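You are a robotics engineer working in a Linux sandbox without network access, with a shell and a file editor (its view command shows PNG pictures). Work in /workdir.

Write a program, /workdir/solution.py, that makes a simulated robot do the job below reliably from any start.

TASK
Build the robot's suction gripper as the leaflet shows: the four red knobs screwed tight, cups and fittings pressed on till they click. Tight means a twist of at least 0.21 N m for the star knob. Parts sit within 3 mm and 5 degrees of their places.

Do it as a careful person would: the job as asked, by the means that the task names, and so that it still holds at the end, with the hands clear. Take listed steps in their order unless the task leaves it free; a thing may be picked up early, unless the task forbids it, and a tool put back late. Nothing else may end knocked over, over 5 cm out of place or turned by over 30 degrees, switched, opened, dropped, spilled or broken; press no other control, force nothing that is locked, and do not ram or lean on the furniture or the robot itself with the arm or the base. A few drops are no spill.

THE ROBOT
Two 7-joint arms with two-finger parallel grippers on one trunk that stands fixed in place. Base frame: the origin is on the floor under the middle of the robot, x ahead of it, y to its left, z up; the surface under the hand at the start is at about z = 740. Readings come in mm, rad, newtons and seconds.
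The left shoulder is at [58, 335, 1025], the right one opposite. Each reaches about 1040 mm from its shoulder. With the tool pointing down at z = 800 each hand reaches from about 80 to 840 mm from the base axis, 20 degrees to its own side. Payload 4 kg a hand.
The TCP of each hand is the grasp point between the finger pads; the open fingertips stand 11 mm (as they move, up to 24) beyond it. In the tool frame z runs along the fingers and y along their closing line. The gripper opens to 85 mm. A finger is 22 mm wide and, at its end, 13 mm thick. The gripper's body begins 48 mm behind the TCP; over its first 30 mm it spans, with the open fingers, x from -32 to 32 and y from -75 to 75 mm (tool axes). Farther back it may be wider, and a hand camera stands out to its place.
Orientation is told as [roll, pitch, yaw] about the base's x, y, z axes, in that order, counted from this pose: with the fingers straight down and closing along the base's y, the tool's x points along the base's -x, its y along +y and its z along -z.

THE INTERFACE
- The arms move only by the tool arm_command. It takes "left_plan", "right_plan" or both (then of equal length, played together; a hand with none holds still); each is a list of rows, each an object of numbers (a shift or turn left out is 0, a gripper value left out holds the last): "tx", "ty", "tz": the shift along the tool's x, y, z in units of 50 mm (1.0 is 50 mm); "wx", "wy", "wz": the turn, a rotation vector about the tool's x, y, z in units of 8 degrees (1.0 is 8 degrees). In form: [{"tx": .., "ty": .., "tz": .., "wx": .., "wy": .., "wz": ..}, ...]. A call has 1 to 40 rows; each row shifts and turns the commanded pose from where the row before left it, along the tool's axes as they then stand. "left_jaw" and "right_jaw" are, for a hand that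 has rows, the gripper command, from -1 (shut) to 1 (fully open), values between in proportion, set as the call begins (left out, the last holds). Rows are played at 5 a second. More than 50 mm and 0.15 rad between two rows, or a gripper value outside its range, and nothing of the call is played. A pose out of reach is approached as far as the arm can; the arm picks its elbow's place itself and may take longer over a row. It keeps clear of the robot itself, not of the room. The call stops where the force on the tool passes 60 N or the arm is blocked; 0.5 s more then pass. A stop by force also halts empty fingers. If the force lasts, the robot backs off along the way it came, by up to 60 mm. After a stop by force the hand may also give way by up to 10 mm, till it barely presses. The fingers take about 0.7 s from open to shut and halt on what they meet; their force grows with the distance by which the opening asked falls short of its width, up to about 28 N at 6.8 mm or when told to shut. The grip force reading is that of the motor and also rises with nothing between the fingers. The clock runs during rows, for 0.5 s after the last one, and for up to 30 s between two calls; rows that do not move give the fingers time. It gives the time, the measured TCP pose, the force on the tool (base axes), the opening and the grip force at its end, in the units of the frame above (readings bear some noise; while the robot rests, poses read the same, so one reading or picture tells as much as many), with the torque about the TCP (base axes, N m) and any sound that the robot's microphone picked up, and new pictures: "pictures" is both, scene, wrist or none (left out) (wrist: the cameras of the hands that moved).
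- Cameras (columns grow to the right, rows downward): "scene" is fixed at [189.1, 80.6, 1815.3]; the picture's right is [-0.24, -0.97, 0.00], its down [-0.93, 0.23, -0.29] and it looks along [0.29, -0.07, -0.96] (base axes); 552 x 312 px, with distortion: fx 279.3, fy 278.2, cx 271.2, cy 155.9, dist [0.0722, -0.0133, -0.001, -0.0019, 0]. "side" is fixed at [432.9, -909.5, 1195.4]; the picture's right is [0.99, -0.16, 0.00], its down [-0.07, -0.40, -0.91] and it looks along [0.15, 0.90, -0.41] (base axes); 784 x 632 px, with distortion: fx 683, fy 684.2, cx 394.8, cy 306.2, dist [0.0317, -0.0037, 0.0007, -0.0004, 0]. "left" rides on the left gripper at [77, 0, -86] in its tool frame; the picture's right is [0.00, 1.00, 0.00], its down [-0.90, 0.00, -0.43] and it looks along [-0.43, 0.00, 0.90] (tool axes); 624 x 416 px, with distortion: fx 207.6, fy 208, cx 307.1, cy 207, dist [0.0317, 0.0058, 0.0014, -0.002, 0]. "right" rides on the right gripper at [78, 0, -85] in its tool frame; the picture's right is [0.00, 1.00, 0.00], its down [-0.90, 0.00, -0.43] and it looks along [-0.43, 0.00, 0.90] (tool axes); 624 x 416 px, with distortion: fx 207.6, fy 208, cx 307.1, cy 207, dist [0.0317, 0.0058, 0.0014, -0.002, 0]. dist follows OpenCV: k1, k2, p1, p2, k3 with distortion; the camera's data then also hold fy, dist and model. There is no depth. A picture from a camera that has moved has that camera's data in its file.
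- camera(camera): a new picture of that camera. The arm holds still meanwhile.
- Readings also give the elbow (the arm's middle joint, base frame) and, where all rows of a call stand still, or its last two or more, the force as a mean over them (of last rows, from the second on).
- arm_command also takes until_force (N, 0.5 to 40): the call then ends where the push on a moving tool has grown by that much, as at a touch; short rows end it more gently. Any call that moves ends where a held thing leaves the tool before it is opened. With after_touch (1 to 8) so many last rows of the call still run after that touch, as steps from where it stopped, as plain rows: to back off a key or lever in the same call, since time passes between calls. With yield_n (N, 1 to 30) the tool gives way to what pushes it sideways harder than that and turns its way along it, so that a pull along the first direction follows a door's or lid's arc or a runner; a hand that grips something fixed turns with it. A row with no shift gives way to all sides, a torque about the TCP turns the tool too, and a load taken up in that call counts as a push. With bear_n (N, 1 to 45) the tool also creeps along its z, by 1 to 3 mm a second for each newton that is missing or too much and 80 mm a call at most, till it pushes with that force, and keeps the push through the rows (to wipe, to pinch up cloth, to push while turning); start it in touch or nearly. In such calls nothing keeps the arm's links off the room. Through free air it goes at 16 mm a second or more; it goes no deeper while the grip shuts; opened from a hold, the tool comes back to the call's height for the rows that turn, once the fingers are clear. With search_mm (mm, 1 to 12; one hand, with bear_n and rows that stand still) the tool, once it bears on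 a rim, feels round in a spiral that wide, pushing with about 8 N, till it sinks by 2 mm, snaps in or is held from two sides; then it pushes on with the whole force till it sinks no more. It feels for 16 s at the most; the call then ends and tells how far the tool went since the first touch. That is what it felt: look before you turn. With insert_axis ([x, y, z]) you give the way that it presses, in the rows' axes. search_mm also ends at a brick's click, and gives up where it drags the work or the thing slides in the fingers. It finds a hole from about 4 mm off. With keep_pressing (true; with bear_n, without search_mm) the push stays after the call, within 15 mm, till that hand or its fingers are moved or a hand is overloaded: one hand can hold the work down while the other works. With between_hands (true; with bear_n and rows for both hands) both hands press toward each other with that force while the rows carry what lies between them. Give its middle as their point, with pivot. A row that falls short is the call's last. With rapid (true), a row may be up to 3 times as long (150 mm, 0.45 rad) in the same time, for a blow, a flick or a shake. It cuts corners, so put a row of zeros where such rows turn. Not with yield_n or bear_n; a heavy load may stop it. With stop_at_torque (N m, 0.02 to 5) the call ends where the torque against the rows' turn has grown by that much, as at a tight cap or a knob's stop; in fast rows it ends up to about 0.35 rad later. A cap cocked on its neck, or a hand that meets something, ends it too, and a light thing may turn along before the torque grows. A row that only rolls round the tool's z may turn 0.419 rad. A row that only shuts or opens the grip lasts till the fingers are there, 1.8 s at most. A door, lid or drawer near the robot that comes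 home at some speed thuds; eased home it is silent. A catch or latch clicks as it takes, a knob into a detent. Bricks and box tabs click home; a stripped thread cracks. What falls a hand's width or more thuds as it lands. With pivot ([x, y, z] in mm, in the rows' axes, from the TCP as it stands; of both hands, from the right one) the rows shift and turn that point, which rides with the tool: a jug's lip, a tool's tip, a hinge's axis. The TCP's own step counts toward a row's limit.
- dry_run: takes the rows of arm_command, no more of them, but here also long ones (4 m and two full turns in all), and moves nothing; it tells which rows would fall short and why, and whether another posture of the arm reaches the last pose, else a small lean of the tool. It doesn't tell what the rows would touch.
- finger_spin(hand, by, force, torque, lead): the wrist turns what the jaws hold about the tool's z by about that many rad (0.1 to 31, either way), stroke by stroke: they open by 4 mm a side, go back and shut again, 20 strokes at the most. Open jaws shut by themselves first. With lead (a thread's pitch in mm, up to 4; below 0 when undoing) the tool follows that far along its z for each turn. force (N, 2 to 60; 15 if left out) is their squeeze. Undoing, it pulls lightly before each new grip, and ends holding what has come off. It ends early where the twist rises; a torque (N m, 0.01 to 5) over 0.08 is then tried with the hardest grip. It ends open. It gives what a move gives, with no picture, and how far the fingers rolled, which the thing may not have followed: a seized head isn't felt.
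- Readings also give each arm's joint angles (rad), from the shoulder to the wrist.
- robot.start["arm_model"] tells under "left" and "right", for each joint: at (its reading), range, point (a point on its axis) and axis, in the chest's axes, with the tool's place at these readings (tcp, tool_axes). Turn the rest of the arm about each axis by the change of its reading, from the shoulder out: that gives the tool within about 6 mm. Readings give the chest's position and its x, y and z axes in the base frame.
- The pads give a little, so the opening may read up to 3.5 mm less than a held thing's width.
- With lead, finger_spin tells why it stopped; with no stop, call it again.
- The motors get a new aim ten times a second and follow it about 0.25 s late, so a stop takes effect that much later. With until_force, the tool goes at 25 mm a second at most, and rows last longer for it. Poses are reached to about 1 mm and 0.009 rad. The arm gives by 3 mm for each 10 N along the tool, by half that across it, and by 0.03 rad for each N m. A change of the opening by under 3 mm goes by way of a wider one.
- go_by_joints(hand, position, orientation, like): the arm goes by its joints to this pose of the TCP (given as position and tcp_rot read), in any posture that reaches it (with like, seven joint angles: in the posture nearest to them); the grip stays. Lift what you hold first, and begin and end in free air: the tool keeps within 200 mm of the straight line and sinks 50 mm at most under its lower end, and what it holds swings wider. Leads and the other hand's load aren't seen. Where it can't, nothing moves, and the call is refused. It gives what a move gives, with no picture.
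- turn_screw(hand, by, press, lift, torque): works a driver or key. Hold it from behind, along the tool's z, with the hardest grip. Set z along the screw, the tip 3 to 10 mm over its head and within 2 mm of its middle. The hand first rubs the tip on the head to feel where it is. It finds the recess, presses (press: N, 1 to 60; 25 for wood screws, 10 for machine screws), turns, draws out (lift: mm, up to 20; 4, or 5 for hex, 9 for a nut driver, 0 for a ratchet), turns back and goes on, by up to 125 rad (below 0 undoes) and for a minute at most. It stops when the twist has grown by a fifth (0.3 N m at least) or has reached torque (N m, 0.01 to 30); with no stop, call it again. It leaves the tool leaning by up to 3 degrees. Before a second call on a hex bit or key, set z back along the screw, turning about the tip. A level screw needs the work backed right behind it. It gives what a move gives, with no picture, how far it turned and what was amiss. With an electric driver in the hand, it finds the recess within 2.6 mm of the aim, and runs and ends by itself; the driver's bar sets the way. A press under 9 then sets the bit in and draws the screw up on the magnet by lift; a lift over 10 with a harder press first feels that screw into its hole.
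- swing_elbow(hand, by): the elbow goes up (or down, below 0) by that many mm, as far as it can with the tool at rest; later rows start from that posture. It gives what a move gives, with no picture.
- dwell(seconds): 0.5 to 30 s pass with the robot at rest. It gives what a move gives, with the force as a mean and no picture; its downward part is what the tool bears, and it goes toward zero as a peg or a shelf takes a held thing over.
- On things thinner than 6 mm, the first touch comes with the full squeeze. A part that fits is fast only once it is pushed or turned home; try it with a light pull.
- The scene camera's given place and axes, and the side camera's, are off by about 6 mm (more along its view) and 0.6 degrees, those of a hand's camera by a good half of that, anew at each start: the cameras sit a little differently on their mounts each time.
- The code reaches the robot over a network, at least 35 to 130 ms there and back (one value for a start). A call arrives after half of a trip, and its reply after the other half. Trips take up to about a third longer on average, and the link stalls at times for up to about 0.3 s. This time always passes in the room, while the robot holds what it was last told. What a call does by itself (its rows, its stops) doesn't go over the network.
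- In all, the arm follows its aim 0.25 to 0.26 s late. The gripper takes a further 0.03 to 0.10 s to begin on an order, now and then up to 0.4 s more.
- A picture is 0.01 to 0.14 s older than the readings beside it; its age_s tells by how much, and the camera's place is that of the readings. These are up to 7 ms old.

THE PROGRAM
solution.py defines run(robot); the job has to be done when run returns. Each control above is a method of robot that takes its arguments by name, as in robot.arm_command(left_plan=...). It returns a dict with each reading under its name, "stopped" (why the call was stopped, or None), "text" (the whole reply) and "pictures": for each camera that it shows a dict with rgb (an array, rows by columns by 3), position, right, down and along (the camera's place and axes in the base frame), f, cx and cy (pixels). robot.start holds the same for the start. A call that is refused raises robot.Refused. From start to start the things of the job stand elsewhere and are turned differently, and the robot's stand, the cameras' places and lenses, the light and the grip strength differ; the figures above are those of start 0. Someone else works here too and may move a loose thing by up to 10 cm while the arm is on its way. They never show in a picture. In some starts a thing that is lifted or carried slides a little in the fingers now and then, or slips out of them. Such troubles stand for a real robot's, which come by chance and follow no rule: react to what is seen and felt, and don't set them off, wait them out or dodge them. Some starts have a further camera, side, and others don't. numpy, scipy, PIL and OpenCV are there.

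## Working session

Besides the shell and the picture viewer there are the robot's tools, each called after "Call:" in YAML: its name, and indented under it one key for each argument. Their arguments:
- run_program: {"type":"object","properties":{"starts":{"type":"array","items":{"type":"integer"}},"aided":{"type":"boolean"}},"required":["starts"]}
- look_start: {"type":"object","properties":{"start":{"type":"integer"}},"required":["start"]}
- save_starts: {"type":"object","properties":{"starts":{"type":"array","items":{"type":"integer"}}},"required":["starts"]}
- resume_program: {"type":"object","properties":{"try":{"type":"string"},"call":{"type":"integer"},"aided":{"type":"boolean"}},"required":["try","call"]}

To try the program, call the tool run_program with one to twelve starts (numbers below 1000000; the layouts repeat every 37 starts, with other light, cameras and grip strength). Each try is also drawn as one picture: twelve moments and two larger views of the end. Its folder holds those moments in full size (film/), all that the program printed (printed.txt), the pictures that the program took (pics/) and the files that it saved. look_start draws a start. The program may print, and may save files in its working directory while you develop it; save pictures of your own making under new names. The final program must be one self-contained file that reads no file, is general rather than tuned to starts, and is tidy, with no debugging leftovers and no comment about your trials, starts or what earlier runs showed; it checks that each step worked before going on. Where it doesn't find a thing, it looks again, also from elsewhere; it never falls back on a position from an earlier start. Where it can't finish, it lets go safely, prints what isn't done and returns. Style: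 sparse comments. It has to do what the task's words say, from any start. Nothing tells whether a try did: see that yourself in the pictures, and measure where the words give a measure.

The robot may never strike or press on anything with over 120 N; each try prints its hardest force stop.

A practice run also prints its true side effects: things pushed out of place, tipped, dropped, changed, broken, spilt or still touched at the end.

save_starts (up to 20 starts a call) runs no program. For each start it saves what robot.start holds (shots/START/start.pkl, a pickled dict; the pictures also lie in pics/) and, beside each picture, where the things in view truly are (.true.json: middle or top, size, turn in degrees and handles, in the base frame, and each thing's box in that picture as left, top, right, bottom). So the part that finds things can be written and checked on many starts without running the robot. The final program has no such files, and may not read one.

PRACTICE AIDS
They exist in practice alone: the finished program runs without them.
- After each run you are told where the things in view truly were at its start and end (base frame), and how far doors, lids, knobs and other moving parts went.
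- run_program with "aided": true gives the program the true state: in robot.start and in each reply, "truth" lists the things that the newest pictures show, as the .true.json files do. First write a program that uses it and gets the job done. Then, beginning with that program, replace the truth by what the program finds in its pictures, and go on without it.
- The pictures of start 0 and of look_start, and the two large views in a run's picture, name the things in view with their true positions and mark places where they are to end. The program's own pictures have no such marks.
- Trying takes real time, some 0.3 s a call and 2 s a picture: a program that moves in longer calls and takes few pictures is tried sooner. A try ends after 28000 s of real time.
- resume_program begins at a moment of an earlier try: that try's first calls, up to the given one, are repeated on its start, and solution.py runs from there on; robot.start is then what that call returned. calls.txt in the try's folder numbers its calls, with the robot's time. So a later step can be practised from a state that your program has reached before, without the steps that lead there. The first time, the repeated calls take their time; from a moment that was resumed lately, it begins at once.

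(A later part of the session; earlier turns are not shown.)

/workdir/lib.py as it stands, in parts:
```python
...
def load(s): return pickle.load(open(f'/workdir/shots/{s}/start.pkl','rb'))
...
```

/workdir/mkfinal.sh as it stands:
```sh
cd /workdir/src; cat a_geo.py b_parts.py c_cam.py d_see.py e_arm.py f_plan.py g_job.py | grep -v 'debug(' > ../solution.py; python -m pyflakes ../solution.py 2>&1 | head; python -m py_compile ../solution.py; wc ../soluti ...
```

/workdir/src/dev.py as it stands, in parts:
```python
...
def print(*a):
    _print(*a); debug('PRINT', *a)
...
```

View /workdir/runs/045_start315/film.png

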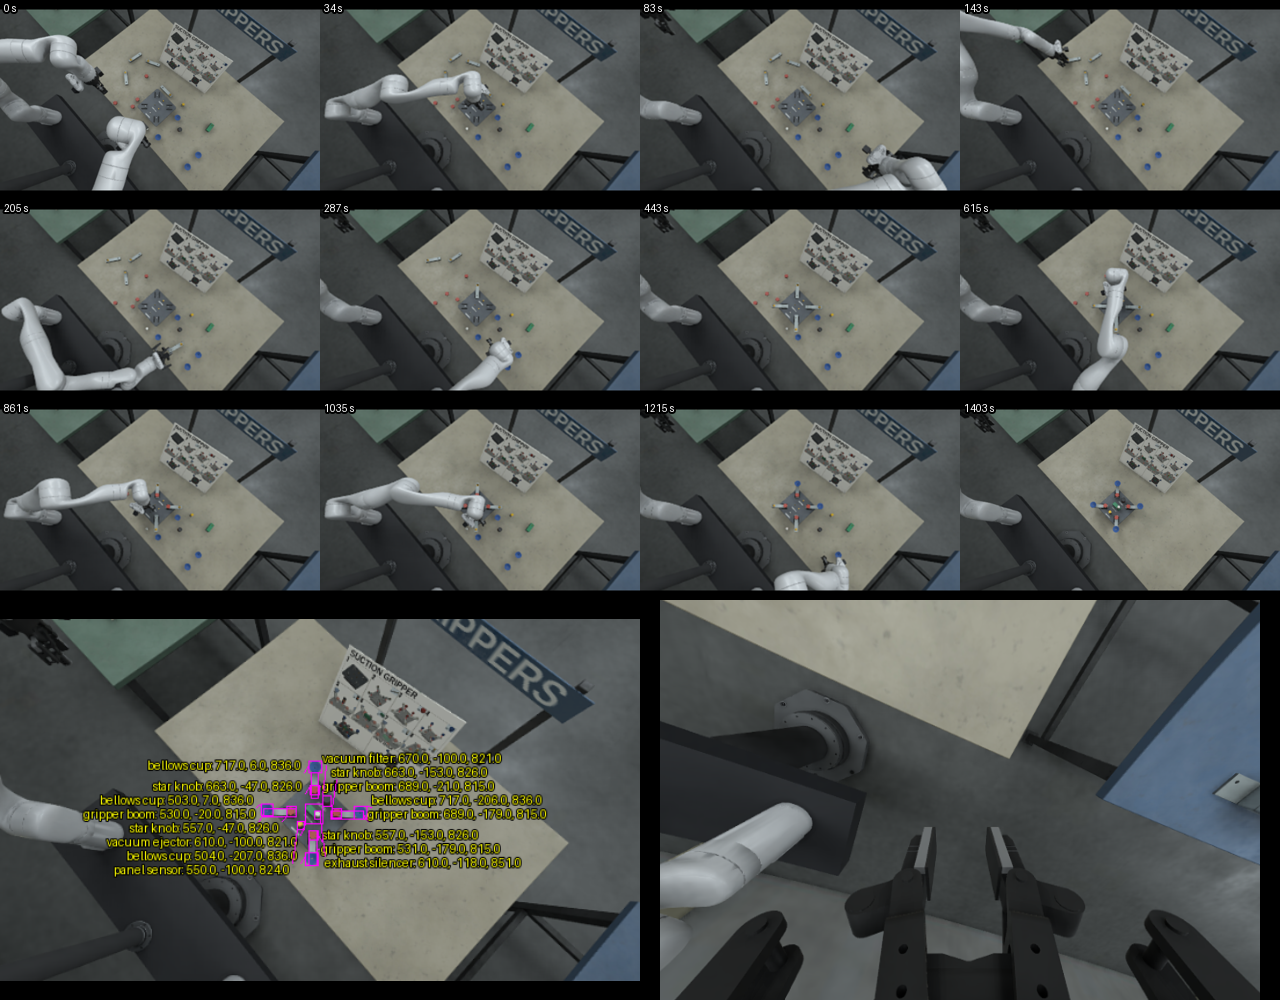

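```bash
cd /workdir && cp -r src src_bak10 && sh mkfinal.sh && awk 'length>120' solution.py | wc -l && grep -n 'debug\|truth\|pickle\|open(' solution.py | grep -v 'reopen' ; cp solution.py final_c.py; grep -n '#' solution.py | grep -v '# -----' ; head -22 solution.py
```

```text
python3.13: No module named pyflakes
  2083  12800 104267 ../solution.py
0
23:SETBACKS = (Trouble, ValueError)  # also a fit or a search that had nothing to work on
151:# The ways a part can lie when it is not upright, as turns about its x and y in degrees.
551:            if solid.colour == "grey" and (self.raised or abs(pose[2, 0]) > 0.9):  # only the upper face stands out
579:    if part.kind in ("knob", "cup"):  # too plain to be matched: only their far rim tells
713:        if shown.any():  # on the plate, light grey is what is brighter than its surroundings and wider than lettering
755:        if spills and kind == "silencer":  # upside down it shows little but its collar
1041:# For a grip from above: the width, the height at which the pads meet the part, and how far behind the fingertips.
1044:# Where along a part it may be gripped, and at what cost: held far from its hole, a boom pivots when it meets the stud.
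1201:    turnable = kind == "boom" or as_it_lies and abs(part.pose[2, 2]) < 0.7  # by the jaws, and only across its width
1649:        if part.kind not in OBLONG:  # its spin about its own axis does not matter
"""Builds the suction gripper: booms, knobs, cups, filter, ejector, silencer, sensor."""
import itertools
from collections import Counter, namedtuple
from contextlib import suppress
from operator import itemgetter

import cv2
import numpy as np
from scipy.ndimage import map_coordinates
from scipy.optimize import least_squares, minimize
from scipy.spatial.transform import Rotation

TABLE = 740.0
UP = np.array([0.0, 0.0, 1.0])
TOOL_DOWN = np.diag([-1.0, 1.0, -1.0])
SCORE = itemgetter(0)


class Trouble(Exception):
    """A step did not work."""
```

Call:
run_program:
  starts: [316,317,318,319,320,321,322,323,324,325,326,327]

```text
start 316: the program ran to its end; ended at 1618 s after 783 calls; force stops 0; side effects: none; picture: runs/046_start316/film.png
truly, at the start (base frame, mm): gripper boom middle [426.0, 162.0, 755.0], turned -97.0 degrees; gripper boom middle [517.0, 221.0, 755.0], turned -51.0 degrees; gripper boom middle [713.0, 209.0, 755.0], turned 119.0 degrees; gripper boom middle [594.0, 386.0, 755.0], turned -164.0 degrees; star knob middle [489.0, 135.0, 750.0], turned -21.0 degrees; bellows cup middle [530.0, -397.0, 755.0], turned -77.0 degrees; star knob middle [621.0, 295.0, 750.0], turned 66.0 degrees; bellows cup middle [545.0, -510.0, 755.0], turned 90.0 degrees; star knob middle [627.0, 222.0, 750.0], turned 106.0 degrees; bellows cup middle [357.0, 45.0, 755.0], turned -161.0 degrees; star knob middle [664.0, -109.0, 750.0], turned 124.0 degrees; bellows cup middle [683.0, -213.0, 755.0], turned 125.0 degrees; vacuum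 filter middle [492.0, -253.0, 761.0], turned -138.0 degrees; vacuum ejector middle [453.0, -159.0, 760.0], turned -96.0 degrees; exhaust silencer middle [384.0, -112.0, 759.0], turned 174.0 degrees; panel sensor middle [581.0, -282.0, 763.0], turned 179.0 degrees
truly, at the end (base frame, mm): gripper boom middle [589.0, -79.0, 815.0], turned -45.0 degrees; gripper boom middle [431.0, -79.0, 815.0], turned -135.0 degrees; gripper boom middle [589.0, 79.0, 815.0], turned 45.0 degrees; gripper boom middle [431.0, 78.0, 815.0], turned 135.0 degrees; star knob middle [457.0, -53.0, 826.0], turned 37.0 degrees; bellows cup middle [404.0, 106.0, 836.0], turned -17.0 degrees; star knob middle [457.0, 53.0, 826.0], turned 38.0 degrees; bellows cup middle [403.0, -106.0, 836.0], turned 15.0 degrees; star knob middle [563.0, 53.0, 826.0], turned 109.0 degrees; bellows cup middle [616.0, 106.0, 836.0], turned 169.0 degrees; star knob middle [563.0, -53.0, 826.0], turned -123.0 degrees; bellows cup middle [616.0, -106.0, 836.0], turned 140.0 degrees; vacuum filter middle [570.0, 0.0, 821.0], turned -93.0 degrees; vacuum ejector middle [510.0, 0.0, 821.0], turned -90.0 degrees; exhaust silencer middle [510.0, -18.0, 851.0], turned -170.0 degrees; panel sensor middle [450.0, 0.0, 824.0], turned -151.0 degrees
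the boom slipped out of the fingers; trying again.
the boom slipped out of the fingers; trying again.
the boom is not as it was; trying again.
the cup slipped out of the fingers; trying again.
The gripper is built.

start 317: the program ran to its end; ended at 1712 s after 766 calls; force stops 0; side effects: none; picture: runs/046_start317/film.png
truly, at the start (base frame, mm): gripper boom middle [522.0, 350.0, 755.0], turned 131.0 degrees; gripper boom middle [597.0, 474.0, 755.0], turned -155.0 degrees; gripper boom middle [775.0, 77.0, 755.0], turned 79.0 degrees; gripper boom middle [672.0, 234.0, 755.0], turned -78.0 degrees; star knob middle [770.0, 233.0, 750.0], turned -61.0 degrees; bellows cup middle [703.0, 8.0, 755.0], turned 82.0 degrees; star knob middle [547.0, 245.0, 750.0], turned 170.0 degrees; bellows cup middle [668.0, -394.0, 755.0], turned 151.0 degrees; star knob middle [780.0, -67.0, 750.0], turned -66.0 degrees; bellows cup middle [537.0, -56.0, 755.0], turned 162.0 degrees; star knob middle [706.0, 108.0, 750.0], turned 112.0 degrees; bellows cup middle [634.0, -145.0, 755.0], turned -30.0 degrees; vacuum filter middle [518.0, -267.0, 761.0], turned -127.0 degrees; vacuum ejector middle [458.0, -134.0, 760.0], turned 74.0 degrees; exhaust silencer middle [479.0, -22.0, 759.0], turned -108.0 degrees; panel sensor middle [584.0, -243.0, 763.0], turned 61.0 degrees
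truly, at the end (base frame, mm): gripper boom middle [689.0, -80.0, 815.0], turned -45.0 degrees; gripper boom middle [531.0, 79.0, 815.0], turned 135.0 degrees; gripper boom middle [531.0, -79.0, 815.0], turned -135.0 degrees; gripper boom middle [689.0, 79.0, 815.0], turned 45.0 degrees; star knob middle [663.0, 53.0, 826.0], turned -51.0 degrees; bellows cup middle [504.0, -106.0, 836.0], turned 105.0 degrees; star knob middle [557.0, 53.0, 826.0], turned 175.0 degrees; bellows cup middle [717.0, -108.0, 836.0], turned -180.0 degrees; star knob middle [663.0, -53.0, 826.0], turned -53.0 degrees; bellows cup middle [504.0, 106.0, 836.0], turned -168.0 degrees; star knob middle [557.0, -53.0, 826.0], turned -31.0 degrees; bellows cup middle [716.0, 106.0, 836.0], turned 30.0 degrees; vacuum filter middle [670.0, 0.0, 821.0], turned -81.0 degrees; vacuum ejector middle [610.0, 0.0, 821.0], turned -90.0 degrees; exhaust silencer middle [610.0, -18.0, 851.0], turned -129.0 degrees; panel sensor middle [550.0, 0.0, 824.0], turned 91.0 degrees
the boom was not gripped; trying again.
the cup cannot be got at; trying again.
The gripper is built.

start 318: the program ran to its end; ended at 1411 s after 659 calls; force stops 0; side effects: none; picture: runs/046_start318/film.png
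truly, at the start (base frame, mm): gripper boom middle [378.0, 66.0, 755.0], turned 133.0 degrees; gripper boom middle [414.0, 222.0, 755.0], turned -115.0 degrees; gripper boom middle [759.0, 301.0, 755.0], turned -147.0 degrees; gripper boom middle [430.0, 479.0, 755.0], turned -128.0 degrees; star knob middle [532.0, 455.0, 750.0], turned 2.0 degrees; bellows cup middle [346.0, -122.0, 755.0], turned -55.0 degrees; star knob middle [591.0, -3.0, 750.0], turned -91.0 degrees; bellows cup middle [727.0, -210.0, 755.0], turned 27.0 degrees; star knob middle [678.0, -27.0, 750.0], turned -91.0 degrees; bellows cup middle [454.0, -84.0, 755.0], turned -91.0 degrees; star knob middle [727.0, 48.0, 750.0], turned 104.0 degrees; bellows cup middle [445.0, -377.0, 755.0], turned 65.0 degrees; vacuum filter middle [723.0, -73.0, 761.0], turned -87.0 degrees; vacuum ejector middle [447.0, -272.0, 760.0], turned -146.0 degrees; exhaust silencer middle [591.0, -150.0, 759.0], turned -91.0 degrees; panel sensor middle [683.0, -343.0, 763.0], turned 105.0 degrees
truly, at the end (base frame, mm): gripper boom middle [432.0, -79.0, 815.0], turned -135.0 degrees; gripper boom middle [589.0, -78.0, 815.0], turned -45.0 degrees; gripper boom middle [590.0, 80.0, 815.0], turned 45.0 degrees; gripper boom middle [431.0, 78.0, 815.0], turned 135.0 degrees; star knob middle [563.0, -53.0, 826.0], turned -67.0 degrees; bellows cup middle [617.0, -106.0, 836.0], turned -69.0 degrees; star knob middle [457.0, 53.0, 826.0], turned -127.0 degrees; bellows cup middle [617.0, 107.0, 836.0], turned 57.0 degrees; star knob middle [563.0, 53.0, 826.0], turned -100.0 degrees; bellows cup middle [404.0, -107.0, 836.0], turned -76.0 degrees; star knob middle [457.0, -53.0, 826.0], turned 101.0 degrees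; bellows cup middle [404.0, 106.0, 836.0], turned 125.0 degrees; vacuum filter middle [570.0, 0.0, 821.0], turned -58.0 degrees; vacuum ejector middle [510.0, 0.0, 821.0], turned -90.0 degrees; exhaust silencer middle [510.0, -18.0, 851.0], turned -107.0 degrees; panel sensor middle [450.0, 0.0, 824.0], turned 150.0 degrees
the boom slipped out of the fingers; trying again.
the silencer is not as it was; trying again.
The gripper is built.

start 319: the program ran to its end; ended at 1260 s after 578 calls; force stops 0; side effects: none; picture: runs/046_start319/film.png
truly, at the start (base frame, mm): gripper boom middle [392.0, 221.0, 755.0], turned -91.0 degrees; gripper boom middle [562.0, 171.0, 755.0], turned 91.0 degrees; gripper boom middle [662.0, 368.0, 755.0], turned 86.0 degrees; gripper boom middle [432.0, 360.0, 755.0], turned -79.0 degrees; star knob middle [459.0, 476.0, 750.0], turned -8.0 degrees; bellows cup middle [503.0, 93.0, 755.0], turned 137.0 degrees; star knob middle [673.0, 185.0, 750.0], turned -51.0 degrees; bellows cup middle [367.0, -195.0, 755.0], turned -124.0 degrees; star knob middle [702.0, 124.0, 750.0], turned -16.0 degrees; bellows cup middle [501.0, -86.0, 755.0], turned 108.0 degrees; star knob middle [681.0, -147.0, 750.0], turned 132.0 degrees; bellows cup middle [509.0, -184.0, 755.0], turned 8.0 degrees; vacuum filter middle [650.0, -201.0, 761.0], turned -54.0 degrees; vacuum ejector middle [686.0, -326.0, 760.0], turned -20.0 degrees; exhaust silencer middle [520.0, -352.0, 759.0], turned -132.0 degrees; panel sensor middle [431.0, -184.0, 763.0], turned -38.0 degrees
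truly, at the end (base frame, mm): gripper boom middle [589.0, -79.0, 815.0], turned -45.0 degrees; gripper boom middle [590.0, 79.0, 815.0], turned 45.0 degrees; gripper boom middle [431.0, -79.0, 815.0], turned -135.0 degrees; gripper boom middle [431.0, 79.0, 815.0], turned 135.0 degrees; star knob middle [457.0, -53.0, 826.0], turned -71.0 degrees; bellows cup middle [403.0, 106.0, 836.0], turned 136.0 degrees; star knob middle [457.0, 53.0, 826.0], turned -71.0 degrees; bellows cup middle [616.0, -106.0, 836.0], turned -124.0 degrees; star knob middle [563.0, 53.0, 826.0], turned 2.0 degrees; bellows cup middle [404.0, -106.0, 836.0], turned 107.0 degrees; star knob middle [563.0, -53.0, 826.0], turned -114.0 degrees; bellows cup middle [617.0, 106.0, 836.0], turned 37.0 degrees; vacuum filter middle [570.0, 0.0, 821.0], turned 8.0 degrees; vacuum ejector middle [510.0, 0.0, 821.0], turned -90.0 degrees; exhaust silencer middle [510.0, -18.0, 851.0], turned -91.0 degrees; panel sensor middle [450.0, 0.0, 824.0], turned -54.0 degrees
The gripper is built.

start 320: the program ran to its end; ended at 1194 s after 563 calls; force stops 0; side effects: none; picture: runs/046_start320/film.png
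truly, at the start (base frame, mm): gripper boom middle [538.0, 432.0, 755.0], turned 84.0 degrees; gripper boom middle [324.0, 349.0, 755.0], turned -56.0 degrees; gripper boom middle [342.0, 233.0, 755.0], turned 37.0 degrees; gripper boom middle [596.0, 304.0, 755.0], turned 26.0 degrees; star knob middle [271.0, 157.0, 750.0], turned -127.0 degrees; bellows cup middle [451.0, -62.0, 755.0], turned -13.0 degrees; star knob middle [625.0, -8.0, 750.0], turned -170.0 degrees; bellows cup middle [533.0, -143.0, 755.0], turned 91.0 degrees; star knob middle [498.0, 276.0, 750.0], turned 104.0 degrees; bellows cup middle [585.0, -289.0, 755.0], turned -97.0 degrees; star knob middle [319.0, 499.0, 750.0], turned -13.0 degrees; bellows cup middle [277.0, -124.0, 755.0], turned 26.0 degrees; vacuum filter middle [533.0, 83.0, 761.0], turned 49.0 degrees; vacuum ejector middle [391.0, -156.0, 760.0], turned 1.0 degrees; exhaust silencer middle [365.0, -287.0, 759.0], turned -104.0 degrees; panel sensor middle [431.0, -203.0, 763.0], turned 172.0 degrees
truly, at the end (base frame, mm): gripper boom middle [489.0, 21.0, 815.0], turned -45.0 degrees; gripper boom middle [331.0, 21.0, 815.0], turned -135.0 degrees; gripper boom middle [331.0, 179.0, 815.0], turned 135.0 degrees; gripper boom middle [489.0, 179.0, 815.0], turned 46.0 degrees; star knob middle [357.0, 153.0, 826.0], turned -180.0 degrees; bellows cup middle [516.0, 206.0, 836.0], turned 47.0 degrees; star knob middle [463.0, 47.0, 826.0], turned 167.0 degrees; bellows cup middle [516.0, -7.0, 836.0], turned 106.0 degrees; star knob middle [463.0, 153.0, 826.0], turned 68.0 degrees; bellows cup middle [303.0, -7.0, 836.0], turned -51.0 degrees; star knob middle [357.0, 47.0, 826.0], turned -71.0 degrees; bellows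 cup middle [303.0, 206.0, 836.0], turned 71.0 degrees; vacuum filter middle [470.0, 100.0, 821.0], turned 94.0 degrees; vacuum ejector middle [410.0, 100.0, 821.0], turned -90.0 degrees; exhaust silencer middle [410.0, 82.0, 851.0], turned -76.0 degrees; panel sensor middle [350.0, 100.0, 824.0], turned -173.0 degrees
The gripper is built.

start 321: the program ran to its end; ended at 1536 s after 730 calls; force stops 0; side effects: none; picture: runs/046_start321/film.png
truly, at the start (base frame, mm): gripper boom middle [435.0, 237.0, 755.0], turned 36.0 degrees; gripper boom middle [617.0, 225.0, 755.0], turned 104.0 degrees; gripper boom middle [734.0, 203.0, 755.0], turned -42.0 degrees; gripper boom middle [543.0, 95.0, 755.0], turned 164.0 degrees; star knob middle [452.0, 36.0, 750.0], turned -131.0 degrees; bellows cup middle [464.0, -343.0, 755.0], turned -69.0 degrees; star knob middle [773.0, -32.0, 750.0], turned 36.0 degrees; bellows cup middle [462.0, -75.0, 755.0], turned -83.0 degrees; star knob middle [657.0, -41.0, 750.0], turned 63.0 degrees; bellows cup middle [556.0, -248.0, 755.0], turned -70.0 degrees; star knob middle [442.0, 155.0, 750.0], turned 74.0 degrees; bellows cup middle [479.0, -230.0, 755.0], turned -131.0 degrees; vacuum filter middle [737.0, -475.0, 761.0], turned -103.0 degrees; vacuum ejector middle [543.0, -479.0, 760.0], turned 50.0 degrees; exhaust silencer middle [461.0, -285.0, 759.0], turned 116.0 degrees; panel sensor middle [719.0, -418.0, 763.0], turned -30.0 degrees
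truly, at the end (base frame, mm): gripper boom middle [640.0, -179.0, 815.0], turned -45.0 degrees; gripper boom middle [639.0, -21.0, 815.0], turned 45.0 degrees; gripper boom middle [481.0, -179.0, 815.0], turned -135.0 degrees; gripper boom middle [481.0, -22.0, 815.0], turned 135.0 degrees; star knob middle [507.0, -47.0, 826.0], turned -161.0 degrees; bellows cup middle [667.0, -207.0, 836.0], turned -84.0 degrees; star knob middle [507.0, -153.0, 826.0], turned 37.0 degrees; bellows cup middle [453.0, -206.0, 836.0], turned -67.0 degrees; star knob middle [613.0, -153.0, 826.0], turned 68.0 degrees; bellows cup middle [667.0, 7.0, 836.0], turned -101.0 degrees; star knob middle [613.0, -47.0, 826.0], turned 52.0 degrees; bellows cup middle [453.0, 6.0, 836.0], turned -115.0 degrees; vacuum filter middle [620.0, -100.0, 821.0], turned -28.0 degrees; vacuum ejector middle [560.0, -100.0, 821.0], turned -90.0 degrees; exhaust silencer middle [560.0, -118.0, 851.0], turned 110.0 degrees; panel sensor middle [500.0, -100.0, 824.0], turned 14.0 degrees
the boom slipped out of the fingers; trying again.
the boom slipped out of the fingers; trying again.
the ejector slid in the fingers; trying again.
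The gripper is built.

start 322: the program ran to its end; ended at 1316 s after 619 calls; force stops 0; side effects: none; picture: runs/046_start322/film.png
truly, at the start (base frame, mm): gripper boom middle [364.0, 475.0, 755.0], turned -54.0 degrees; gripper boom middle [489.0, 425.0, 755.0], turned 108.0 degrees; gripper boom middle [509.0, 233.0, 755.0], turned -10.0 degrees; gripper boom middle [710.0, 374.0, 755.0], turned 144.0 degrees; star knob middle [407.0, 158.0, 750.0], turned -50.0 degrees; bellows cup middle [776.0, -224.0, 755.0], turned -63.0 degrees; star knob middle [368.0, 305.0, 750.0], turned -91.0 degrees; bellows cup middle [422.0, 21.0, 755.0], turned -152.0 degrees; star knob middle [607.0, 219.0, 750.0], turned 62.0 degrees; bellows cup middle [535.0, -95.0, 755.0], turned -56.0 degrees; star knob middle [361.0, 225.0, 750.0], turned 175.0 degrees; bellows cup middle [599.0, -266.0, 755.0], turned -107.0 degrees; vacuum filter middle [638.0, -76.0, 761.0], turned -96.0 degrees; vacuum ejector middle [642.0, -167.0, 760.0], turned -161.0 degrees; exhaust silencer middle [410.0, -185.0, 759.0], turned 151.0 degrees; panel sensor middle [357.0, -424.0, 763.0], turned -128.0 degrees
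truly, at the end (base frame, mm): gripper boom middle [431.0, 128.0, 815.0], turned 135.0 degrees; gripper boom middle [589.0, -29.0, 815.0], turned -45.0 degrees; gripper boom middle [589.0, 128.0, 815.0], turned 45.0 degrees; gripper boom middle [431.0, -29.0, 815.0], turned -135.0 degrees; star knob middle [457.0, -3.0, 826.0], turned -66.0 degrees; bellows cup middle [404.0, 156.0, 836.0], turned -138.0 degrees; star knob middle [563.0, -3.0, 826.0], turned -132.0 degrees; bellows cup middle [403.0, -56.0, 836.0], turned -150.0 degrees; star knob middle [457.0, 103.0, 826.0], turned -17.0 degrees; bellows cup middle [616.0, 156.0, 836.0], turned 4.0 degrees; star knob middle [563.0, 103.0, 826.0], turned -128.0 degrees; bellows cup middle [617.0, -56.0, 836.0], turned -92.0 degrees; vacuum filter middle [570.0, 50.0, 821.0], turned -65.0 degrees; vacuum ejector middle [510.0, 50.0, 821.0], turned -90.0 degrees; exhaust silencer middle [510.0, 32.0, 851.0], turned 167.0 degrees; panel sensor middle [450.0, 50.0, 824.0], turned -68.0 degrees
the knob was not gripped; trying again.
The gripper is built.

start 323: the program ran to its end; ended at 1264 s after 623 calls; force stops 0; side effects: none; picture: runs/046_start323/film.png
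truly, at the start (base frame, mm): gripper boom middle [410.0, 302.0, 755.0], turned 16.0 degrees; gripper boom middle [458.0, 511.0, 755.0], turned 48.0 degrees; gripper boom middle [355.0, 538.0, 755.0], turned 94.0 degrees; gripper boom middle [668.0, 389.0, 755.0], turned -76.0 degrees; star knob middle [557.0, 343.0, 750.0], turned -61.0 degrees; bellows cup middle [568.0, 48.0, 755.0], turned -116.0 degrees; star knob middle [388.0, -58.0, 750.0], turned 7.0 degrees; bellows cup middle [550.0, -32.0, 755.0], turned 44.0 degrees; star knob middle [626.0, 232.0, 750.0], turned 136.0 degrees; bellows cup middle [528.0, 173.0, 755.0], turned -11.0 degrees; star knob middle [360.0, 422.0, 750.0], turned 164.0 degrees; bellows cup middle [366.0, 230.0, 755.0], turned -157.0 degrees; vacuum filter middle [292.0, -129.0, 761.0], turned -141.0 degrees; vacuum ejector middle [290.0, 96.0, 760.0], turned 86.0 degrees; exhaust silencer middle [461.0, -65.0, 759.0], turned 45.0 degrees; panel sensor middle [461.0, -355.0, 763.0], turned 129.0 degrees
truly, at the end (base frame, mm): gripper boom middle [489.0, 178.0, 815.0], turned 45.0 degrees; gripper boom middle [489.0, 21.0, 815.0], turned -45.0 degrees; gripper boom middle [331.0, 178.0, 815.0], turned 135.0 degrees; gripper boom middle [331.0, 21.0, 815.0], turned -135.0 degrees; star knob middle [357.0, 47.0, 826.0], turned -135.0 degrees; bellows cup middle [304.0, 206.0, 836.0], turned -147.0 degrees; star knob middle [463.0, 47.0, 826.0], turned -4.0 degrees; bellows cup middle [516.0, -6.0, 836.0], turned 44.0 degrees; star knob middle [463.0, 153.0, 826.0], turned -168.0 degrees; bellows cup middle [304.0, -7.0, 836.0], turned -74.0 degrees; star knob middle [357.0, 153.0, 826.0], turned 116.0 degrees; bellows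 cup middle [517.0, 206.0, 836.0], turned -83.0 degrees; vacuum filter middle [470.0, 100.0, 821.0], turned -126.0 degrees; vacuum ejector middle [410.0, 100.0, 821.0], turned -90.0 degrees; exhaust silencer middle [410.0, 82.0, 851.0], turned 92.0 degrees; panel sensor middle [350.0, 100.0, 824.0], turned 174.0 degrees
the boom is not as it was; trying again.
the cup slipped out of the fingers; trying again.
the ejector slipped out of the fingers; trying again.
the ejector is not as it was; trying again.
The gripper is built.

start 324: the program ran to its end; ended at 1370 s after 657 calls; force stops 0; side effects: none; picture: runs/046_start324/film.png
truly, at the start (base frame, mm): gripper boom middle [469.0, 149.0, 755.0], turned -100.0 degrees; gripper boom middle [601.0, 389.0, 755.0], turned 40.0 degrees; gripper boom middle [738.0, 128.0, 755.0], turned 81.0 degrees; gripper boom middle [650.0, 224.0, 755.0], turned 4.0 degrees; star knob middle [563.0, 86.0, 750.0], turned 12.0 degrees; bellows cup middle [699.0, -169.0, 755.0], turned -149.0 degrees; star knob middle [439.0, 338.0, 750.0], turned 130.0 degrees; bellows cup middle [463.0, -406.0, 755.0], turned 140.0 degrees; star knob middle [769.0, -3.0, 750.0], turned 148.0 degrees; bellows cup middle [411.0, -8.0, 755.0], turned -55.0 degrees; star knob middle [679.0, -35.0, 750.0], turned 7.0 degrees; bellows cup middle [510.0, -270.0, 755.0], turned -26.0 degrees; vacuum filter middle [574.0, -209.0, 761.0], turned 44.0 degrees; vacuum ejector middle [583.0, -483.0, 760.0], turned -52.0 degrees; exhaust silencer middle [520.0, -487.0, 759.0], turned -169.0 degrees; panel sensor middle [418.0, -322.0, 763.0], turned 101.0 degrees
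truly, at the end (base frame, mm): gripper boom middle [639.0, -129.0, 815.0], turned -44.0 degrees; gripper boom middle [480.0, 30.0, 815.0], turned 135.0 degrees; gripper boom middle [639.0, 29.0, 815.0], turned 45.0 degrees; gripper boom middle [481.0, -129.0, 815.0], turned -135.0 degrees; star knob middle [613.0, 3.0, 826.0], turned -37.0 degrees; bellows cup middle [454.0, -157.0, 836.0], turned -135.0 degrees; star knob middle [613.0, -103.0, 826.0], turned 118.0 degrees; bellows cup middle [453.0, 57.0, 836.0], turned -160.0 degrees; star knob middle [507.0, 3.0, 826.0], turned 109.0 degrees; bellows cup middle [666.0, 56.0, 836.0], turned -85.0 degrees; star knob middle [507.0, -103.0, 826.0], turned 12.0 degrees; bellows cup middle [667.0, -156.0, 836.0], turned -10.0 degrees; vacuum filter middle [620.0, -50.0, 821.0], turned 65.0 degrees; vacuum ejector middle [560.0, -50.0, 821.0], turned -90.0 degrees; exhaust silencer middle [560.0, -68.0, 851.0], turned -122.0 degrees; panel sensor middle [500.0, -50.0, 824.0], turned 131.0 degrees
the filter slid in the fingers; trying again.
The gripper is built.

start 325: the program ran to its end; ended at 4478 s after 2097 calls; force stops 0; side effects: grip sensor on the floor; picture: runs/046_start325/film.png
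truly, at the start (base frame, mm): gripper boom middle [276.0, 152.0, 755.0], turned -50.0 degrees; gripper boom middle [418.0, 341.0, 755.0], turned -79.0 degrees; gripper boom middle [571.0, 286.0, 755.0], turned 90.0 degrees; gripper boom middle [543.0, 92.0, 755.0], turned -17.0 degrees; star knob middle [343.0, 435.0, 750.0], turned 75.0 degrees; bellows cup middle [431.0, -222.0, 755.0], turned 47.0 degrees; star knob middle [420.0, 125.0, 750.0], turned 118.0 degrees; bellows cup middle [362.0, -137.0, 755.0], turned 23.0 degrees; star knob middle [582.0, -37.0, 750.0], turned 25.0 degrees; bellows cup middle [273.0, -18.0, 755.0], turned -49.0 degrees; star knob middle [500.0, 407.0, 750.0], turned 119.0 degrees; bellows cup middle [260.0, -130.0, 755.0], turned -145.0 degrees; vacuum filter middle [448.0, -123.0, 761.0], turned 179.0 degrees; vacuum ejector middle [335.0, -336.0, 760.0], turned 77.0 degrees; exhaust silencer middle [272.0, -192.0, 759.0], turned 174.0 degrees; panel sensor middle [341.0, -81.0, 763.0], turned -82.0 degrees
truly, at the end (base frame, mm): gripper boom middle [330.0, -80.0, 815.0], turned -135.0 degrees; gripper boom middle [490.0, -79.0, 815.0], turned -45.0 degrees; gripper boom middle [488.0, 79.0, 815.0], turned 45.0 degrees; gripper boom middle [331.0, 79.0, 815.0], turned 135.0 degrees; star knob middle [357.0, 53.0, 826.0], turned -6.0 degrees; bellows cup middle [517.0, -107.0, 836.0], turned 46.0 degrees; star knob middle [463.0, 53.0, 826.0], turned 81.0 degrees; bellows cup middle [303.0, -107.0, 836.0], turned -36.0 degrees; star knob middle [463.0, -53.0, 826.0], turned 48.0 degrees; bellows cup middle [516.0, 107.0, 836.0], turned -4.0 degrees; star knob middle [357.0, -53.0, 826.0], turned 131.0 degrees; bellows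 cup middle [303.0, 106.0, 836.0], turned -115.0 degrees; vacuum filter middle [470.0, 0.0, 821.0], turned -136.0 degrees; vacuum ejector middle [410.0, 0.0, 821.0], turned -90.0 degrees; exhaust silencer middle [410.0, -18.0, 851.0], turned -169.0 degrees
the sensor is not as it was; trying again.
the boom slipped out of the fingers; trying again.
the knob slipped out of the fingers; trying again.
the knob slipped out of the fingers; trying again.
the knob's thread did not take; trying again.
the sensor slipped out of the fingers; trying again.
no sensor was found; trying again.
there is no clear way for the arm; trying again.
no sensor was found; trying again.
there is no clear way for the arm; trying again.
no sensor was found; trying again.
there is no clear way for the arm; trying again.
no sensor was found; trying again.
there is no clear way for the arm; trying again.
no sensor was found; trying again.
there is no clear way for the arm; trying again.
no sensor was found; trying again.
no sensor was found; trying again.
no sensor was found; trying again.
there is no clear way for the arm; trying again.
no sensor was found; trying again.
no sensor was found; trying again.
no sensor was found; trying again.
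no sensor was found; trying again.
no sensor was found; trying again.
Stopping: too many attempts have failed.
Not fitted: sensor.

start 326: the program ran to its end; ended at 1603 s after 738 calls; force stops 0; side effects: none; picture: runs/046_start326/film.png
truly, at the start (base frame, mm): gripper boom middle [514.0, 154.0, 755.0], turned -167.0 degrees; gripper boom middle [823.0, 392.0, 755.0], turned -118.0 degrees; gripper boom middle [784.0, 247.0, 755.0], turned -88.0 degrees; gripper boom middle [687.0, 247.0, 755.0], turned -97.0 degrees; star knob middle [508.0, 25.0, 750.0], turned 158.0 degrees; bellows cup middle [565.0, -157.0, 755.0], turned -58.0 degrees; star knob middle [632.0, 404.0, 750.0], turned 7.0 degrees; bellows cup middle [632.0, -281.0, 755.0], turned 105.0 degrees; star knob middle [445.0, 12.0, 750.0], turned -30.0 degrees; bellows cup middle [786.0, -31.0, 755.0], turned -157.0 degrees; star knob middle [619.0, 227.0, 750.0], turned -104.0 degrees; bellows cup middle [646.0, -175.0, 755.0], turned -53.0 degrees; vacuum filter middle [766.0, -267.0, 761.0], turned -86.0 degrees; vacuum ejector middle [495.0, -447.0, 760.0], turned -55.0 degrees; exhaust silencer middle [518.0, -353.0, 759.0], turned -46.0 degrees; panel sensor middle [642.0, -415.0, 763.0], turned 149.0 degrees
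truly, at the end (base frame, mm): gripper boom middle [531.0, 79.0, 815.0], turned 135.0 degrees; gripper boom middle [532.0, -79.0, 815.0], turned -135.0 degrees; gripper boom middle [689.0, -79.0, 815.0], turned -45.0 degrees; gripper boom middle [688.0, 79.0, 815.0], turned 45.0 degrees; star knob middle [663.0, -53.0, 826.0], turned 99.0 degrees; bellows cup middle [716.0, -107.0, 836.0], turned -117.0 degrees; star knob middle [557.0, 53.0, 826.0], turned -68.0 degrees; bellows cup middle [503.0, 106.0, 836.0], turned 135.0 degrees; star knob middle [663.0, 53.0, 826.0], turned 13.0 degrees; bellows cup middle [504.0, -107.0, 836.0], turned 159.0 degrees; star knob middle [557.0, -53.0, 826.0], turned -126.0 degrees; bellows cup middle [716.0, 106.0, 836.0], turned -39.0 degrees; vacuum filter middle [670.0, 0.0, 821.0], turned -41.0 degrees; vacuum ejector middle [610.0, 0.0, 821.0], turned -90.0 degrees; exhaust silencer middle [610.0, -18.0, 851.0], turned -1.0 degrees; panel sensor middle [550.0, 0.0, 824.0], turned -166.0 degrees
the knob is not as it was; trying again.
the cup did not click; trying again.
The gripper is built.

start 327: the program ran to its end; ended at 1555 s after 717 calls; force stops 0; side effects: none; picture: runs/046_start327/film.png
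truly, at the start (base frame, mm): gripper boom middle [575.0, 325.0, 755.0], turned -97.0 degrees; gripper boom middle [714.0, 149.0, 755.0], turned -79.0 degrees; gripper boom middle [663.0, 416.0, 755.0], turned -31.0 degrees; gripper boom middle [746.0, 299.0, 755.0], turned -35.0 degrees; star knob middle [459.0, -89.0, 750.0], turned 115.0 degrees; bellows cup middle [625.0, -167.0, 755.0], turned -146.0 degrees; star knob middle [442.0, 89.0, 750.0], turned 58.0 degrees; bellows cup middle [670.0, -308.0, 755.0], turned -148.0 degrees; star knob middle [491.0, 210.0, 750.0], turned -19.0 degrees; bellows cup middle [768.0, -104.0, 755.0], turned -34.0 degrees; star knob middle [443.0, 23.0, 750.0], turned 146.0 degrees; bellows cup middle [668.0, -413.0, 755.0], turned 130.0 degrees; vacuum filter middle [587.0, -253.0, 761.0], turned 162.0 degrees; vacuum ejector middle [698.0, -153.0, 760.0], turned 91.0 degrees; exhaust silencer middle [573.0, -402.0, 759.0], turned -45.0 degrees; panel sensor middle [488.0, -298.0, 763.0], turned -93.0 degrees
truly, at the end (base frame, mm): gripper boom middle [690.0, -80.0, 815.0], turned -45.0 degrees; gripper boom middle [688.0, 79.0, 815.0], turned 45.0 degrees; gripper boom middle [531.0, 80.0, 815.0], turned 135.0 degrees; gripper boom middle [531.0, -80.0, 815.0], turned -135.0 degrees; star knob middle [663.0, -53.0, 826.0], turned 71.0 degrees; bellows cup middle [716.0, 106.0, 836.0], turned -131.0 degrees; star knob middle [557.0, 53.0, 826.0], turned 14.0 degrees; bellows cup middle [503.0, 107.0, 836.0], turned -103.0 degrees; star knob middle [557.0, -53.0, 826.0], turned -43.0 degrees; bellows cup middle [717.0, -107.0, 836.0], turned -19.0 degrees; star knob middle [663.0, 53.0, 826.0], turned -175.0 degrees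; bellows cup middle [504.0, -107.0, 836.0], turned 160.0 degrees; vacuum filter middle [670.0, 0.0, 821.0], turned -122.0 degrees; vacuum ejector middle [610.0, 0.0, 821.0], turned -90.0 degrees; exhaust silencer middle [610.0, -18.0, 851.0], turned 14.0 degrees; panel sensor middle [550.0, 0.0, 824.0], turned -63.0 degrees
the boom slipped out of the fingers; trying again.
the filter slid in the fingers; trying again.
the ejector slipped out of the fingers; trying again.
the ejector slipped out of the fingers; trying again.
the silencer slipped out of the fingers; trying again.
The gripper is built.
```

```bash
cd /workdir && cmp solution.py final_c.py && ls runs/046_start325 && ls runs/046_start325/pics | wc -l && head -5 runs/046_start325/calls.txt | cut -c1-260; grep -n -i 'thud\|left the\|slip' runs/046_start325/calls.txt | cut -c1-240 | head -20; cat mont.py
```

```text
calls.txt
film
film.png
pics
printed.txt
solution.py
914
1 5.5 s arm_command
2 10.8 s arm_command
3 16.1 s arm_command
4 20.3 s arm_command
5 21.2 s arm_command
import sys,cv2,glob,numpy as np
r=sys.argv[1]; cols=int(sys.argv[2]); sc=float(sys.argv[3]); out=[]
for n in sys.argv[4:]:
    f=glob.glob(f'runs/{r}/pics/{int(n):03d}_*.png')[0]; im=cv2.imread(f); im=cv2.resize(im,None,fx=sc,fy=sc,interpolation=cv2.INTER_AREA)
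    cv2.putText(im,f.split('/')[-1][:-4],(5,20),0,.6,(0,0,255),2); out.append(im)
while len(out)%cols: out.append(out[0]*0)
cv2.imwrite('v/a.png',np.vstack([np.hstack(out[k:k+cols]) for k in range(0,len(out),cols)]))
```

View /workdir/runs/046_start325/film.png

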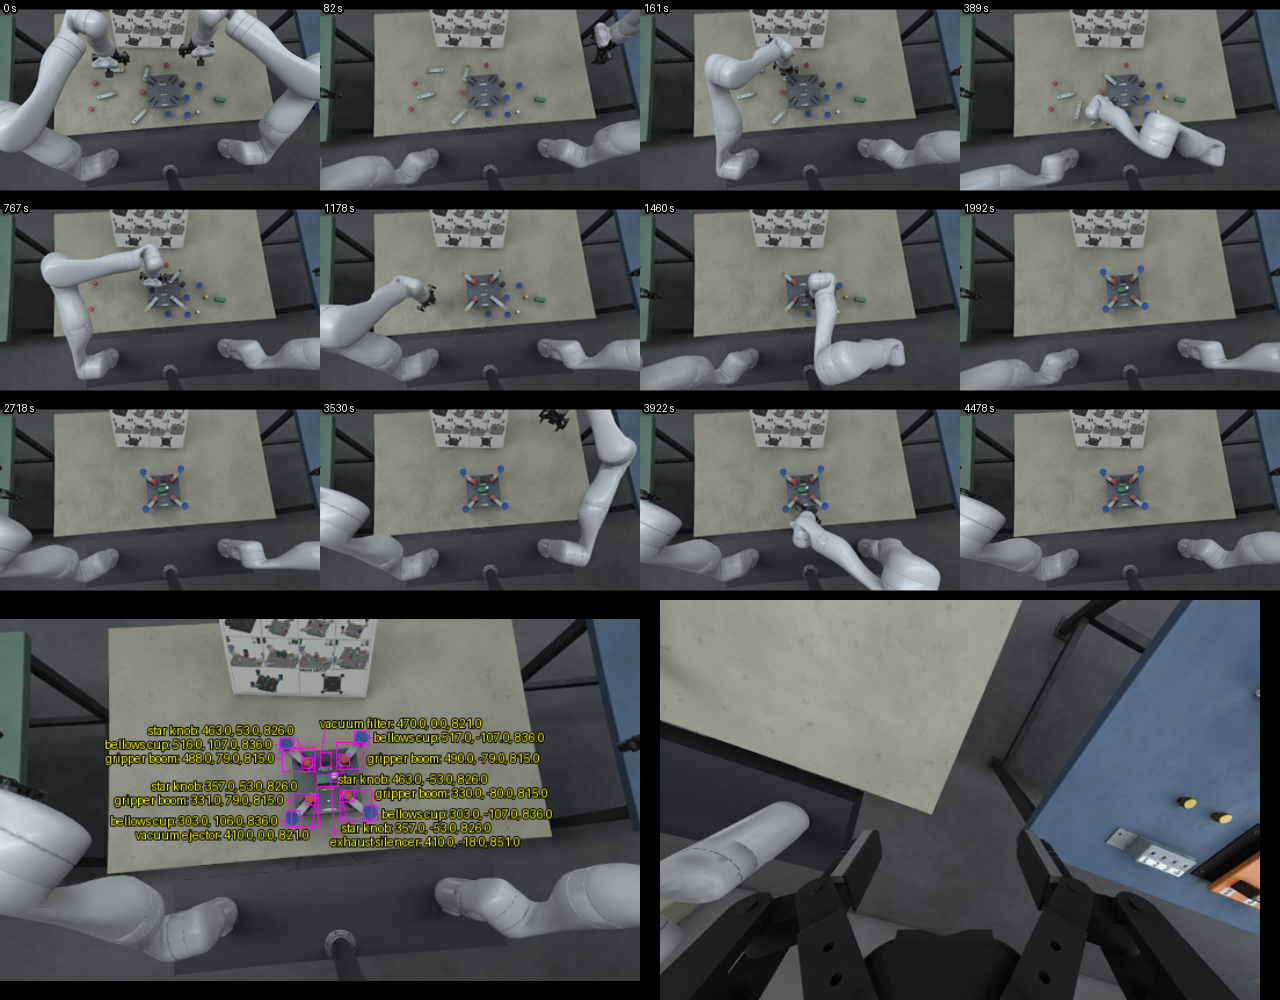

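```bash
cd /workdir && ls runs/046_start325/pics | head -6; python - <<'EOF'
import json,glob,numpy as np
fs=sorted(glob.glob('runs/046_start325/pics/*.json'))
d=json.load(open(fs[10]));print({k:(v if not isinstance(v,(list,dict)) else '..') for k,v in d.items()})
for f in fs[100:165]:
    d=json.load(open(f));print(f.split('/')[-1][:-5],np.round(d['position']).astype(int).tolist(),end=' | ')
EOF
```

```text
000_left.json
000_left.png
000_right.json
000_right.png
000_scene.json
000_scene.png
{'position': '..', 'right': '..', 'down': '..', 'along': '..', 'f': 207.6, 'cx': 307.1, 'cy': 207.0, 'fy': 208.0, 'dist': '..', 'model': 'radial', 'age_s': 0.08}
1271_right [651, -54, 953] | 1274_right [261, -586, 942] | 1279_left [676, 511, 941] | 127_left [248, -222, 908] | 1284_right [705, -296, 909] | 1287_right [386, 226, 938] | 1292_left [546, 672, 912] | 1298_left [218, -18, 939] | 1301_left [536, -88, 991] | 1304_left [443, -204, 974] | 1307_left [480, 218, 956] | 1312_right [517, -380, 962] | 1317_left [433, 627, 919] | 131_left [377, -313, 904] | 1322_right [508, -346, 960] | 1327_left [689, 561, 1026] | 1330_left [642, -8, 904] | 1342_left [529, -94, 999] | 1345_left [213, -80, 970] | 1348_left [431, 213, 902] | 1352_left [364, -246, 891] | 1357_right [620, -440, 923] | 135_left [281, -221, 922] | 1362_left [589, 612, 960] | 1365_left [608, -29, 918] | 1371_right [745, -554, 982] | 1376_left [543, 444, 948] | 1379_left [787, 343, 1002] | 1382_left [217, -34, 911] | 1385_left [200, -297, 881] | 1389_left [142, 562, 868] | 1393_left [578, -210, 871] | 1396_left [175, -385, 897] | 139_left [569, 183, 924] | 1400_left [450, 234, 878] | 1403_left [639, 603, 923] | 1408_right [707, -608, 916] | 1411_right [353, -265, 849] | 1415_right [242, 280, 939] | 1420_left [534, -77, 1030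] | 1424_left [166, -87, 855] | 1427_left [618, -4, 940] | 1430_left [480, 210, 935] | 1433_left [386, -265, 894] | 143_left [572, 181, 860] | 1445_left [334, 9, 989] | 1449_left [650, 55, 837] | 1453_left [113, -155, 843] | 1456_left [530, -80, 977] | 1461_right [683, -543, 975] | 1464_right [401, 223, 956] | 1478_left [235, 621, 835] | 1481_left [785, 345, 987] | 1486_right [450, -536, 934] | 1489_right [719, -520, 931] | 148_left [414, 2, 963] | 1493_right [204, -29, 910] | 1498_left [671, 591, 925] | 1503_left [384, -226, 960] | 1508_right [470, -608, 972] | 1513_left [431, 498, 914] | 1516_left [701, 446, 857] | 1538_left [135, -233, 822] | 1543_right [732, -147, 1042] | 1548_left [187, 670, 928] | 
```

```bash
cd /workdir && python - <<'EOF'
import json,glob,numpy as np
fs=sorted(glob.glob('runs/046_start325/pics/*.json'),key=lambda f:int(f.split('/')[-1].split('_')[0]))
T={int(l.split()[0]):(l.split()[1],l.split()[3]) for l in open('runs/046_start325/calls.txt') if l[0].isdigit()}
for f in fs:
    n=int(f.split('/')[-1].split('_')[0])
    if n in T and 1700<float(T[n][0])<1960:
        d=json.load(open(f));print(f.split('/')[-1][:-5],T[n][0],np.round(d['position']).astype(int).tolist())
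print([(n,*T[n]) for n in T if 1800<float(T[n][0])<1900])
EOF
```

```text
823_left 1711.6 [521, -90, 956]
829_right 1719.2 [331, -362, 936]
833_right 1729.0 [325, -378, 874]
838_right 1741.2 [411, 45, 963]
848_right 1765.5 [411, 32, 988]
854_left 1781.3 [293, -274, 930]
858_left 1788.8 [292, -267, 869]
862_left 1798.2 [447, -86, 989]
878_left 1832.1 [450, -82, 1047]
882_left 1842.2 [373, -324, 931]
886_left 1848.0 [376, -327, 872]
894_left 1866.0 [434, -245, 929]
897_left 1873.1 [159, -49, 916]
900_left 1878.2 [539, -47, 1011]
903_left 1885.8 [148, -15, 921]
906_left 1891.0 [150, -206, 874]
910_left 1898.1 [644, 196, 892]
913_left 1905.5 [511, 198, 928]
916_left 1911.8 [496, -226, 924]
919_left 1921.3 [516, 530, 950]
923_left 1927.9 [706, 648, 951]
929_right 1928.3 [732, -526, 942]
932_right 1934.8 [390, 17, 967]
935_right 1941.9 [371, -515, 937]
938_right 1952.0 [751, -24, 974]
[(864, '1800.5', 'dry_run'), (865, '1803.9', 'arm_command'), (866, '1803.9', 'dry_run'), (867, '1806.7', 'arm_command'), (868, '1807.8', 'arm_command'), (869, '1808.8', 'arm_command'), (870, '1810.3', 'dry_run'), (871, '1816.5', 'arm_command'), (872, '1817.4', 'arm_command'), (873, '1818.9', 'dry_run'), (874, '1825.1', 'arm_command'), (875, '1826.0', 'arm_command'), (876, '1827.5', 'dry_run'), (877, '1831.1', 'arm_command'), (878, '1832.1', 'arm_command'), (879, '1833.6', 'dry_run'), (880, '1838.6', 'arm_command'), (881, '1838.6', 'dry_run'), (882, '1842.2', 'arm_command'), (883, '1843.2', 'arm_command'), (884, '1844.3', 'dry_run'), (885, '1848.0', 'arm_command'), (886, '1848.0', 'dry_run'), (887, '1851.3', 'arm_command'), (888, '1853.0', 'arm_command'), (889, '1854.5', 'dry_run'), (890, '1857.7', 'arm_command'), (891, '1857.8', 'dry_run'), (892, '1863.6', 'arm_command'), (893, '1864.6', 'arm_command'),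 (894, '1866.0', 'dry_run'), (895, '1870.6', 'arm_command'), (896, '1871.6', 'arm_command'), (897, '1873.1', 'dry_run'), (898, '1875.9', 'arm_command'), (899, '1876.9', 'arm_command'), (900, '1878.2', 'dry_run'), (901, '1881.8', 'arm_command'), (902, '1881.9', 'dry_run'), (903, '1885.8', 'arm_command'), (904, '1887.5', 'arm_command'), (905, '1887.8', 'dry_run'), (906, '1891.0', 'arm_command'), (907, '1891.8', 'dry_run'), (908, '1895.6', 'arm_command'), (909, '1896.6', 'arm_command'), (910, '1898.1', 'dry_run')]
```

```bash
cd /workdir && python mont.py 046_start325 3 0.7 878 882 886 894 897 903; python - <<'EOF'
T=[l.split() for l in open('/workdir/runs/046_start325/calls.txt') if l[0].isdigit()]
print([(t[0],t[1],t[3][:3]) for t in T if 1765<float(t[1])<1834])
EOF
```

```text
[('848', '1765.5', 'dry'), ('849', '1774.1', 'arm'), ('850', '1776.0', 'arm'), ('851', '1777.0', 'arm'), ('852', '1778.4', 'dry'), ('853', '1780.3', 'arm'), ('854', '1781.3', 'arm'), ('855', '1782.7', 'dry'), ('856', '1786.5', 'arm'), ('857', '1787.5', 'arm'), ('858', '1788.8', 'dry'), ('859', '1794.0', 'arm'), ('860', '1795.0', 'arm'), ('861', '1796.4', 'dry'), ('862', '1798.2', 'arm'), ('863', '1799.1', 'arm'), ('864', '1800.5', 'dry'), ('865', '1803.9', 'arm'), ('866', '1803.9', 'dry'), ('867', '1806.7', 'arm'), ('868', '1807.8', 'arm'), ('869', '1808.8', 'arm'), ('870', '1810.3', 'dry'), ('871', '1816.5', 'arm'), ('872', '1817.4', 'arm'), ('873', '1818.9', 'dry'), ('874', '1825.1', 'arm'), ('875', '1826.0', 'arm'), ('876', '1827.5', 'dry'), ('877', '1831.1', 'arm'), ('878', '1832.1', 'arm'), ('879', '1833.6', 'dry')]
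```

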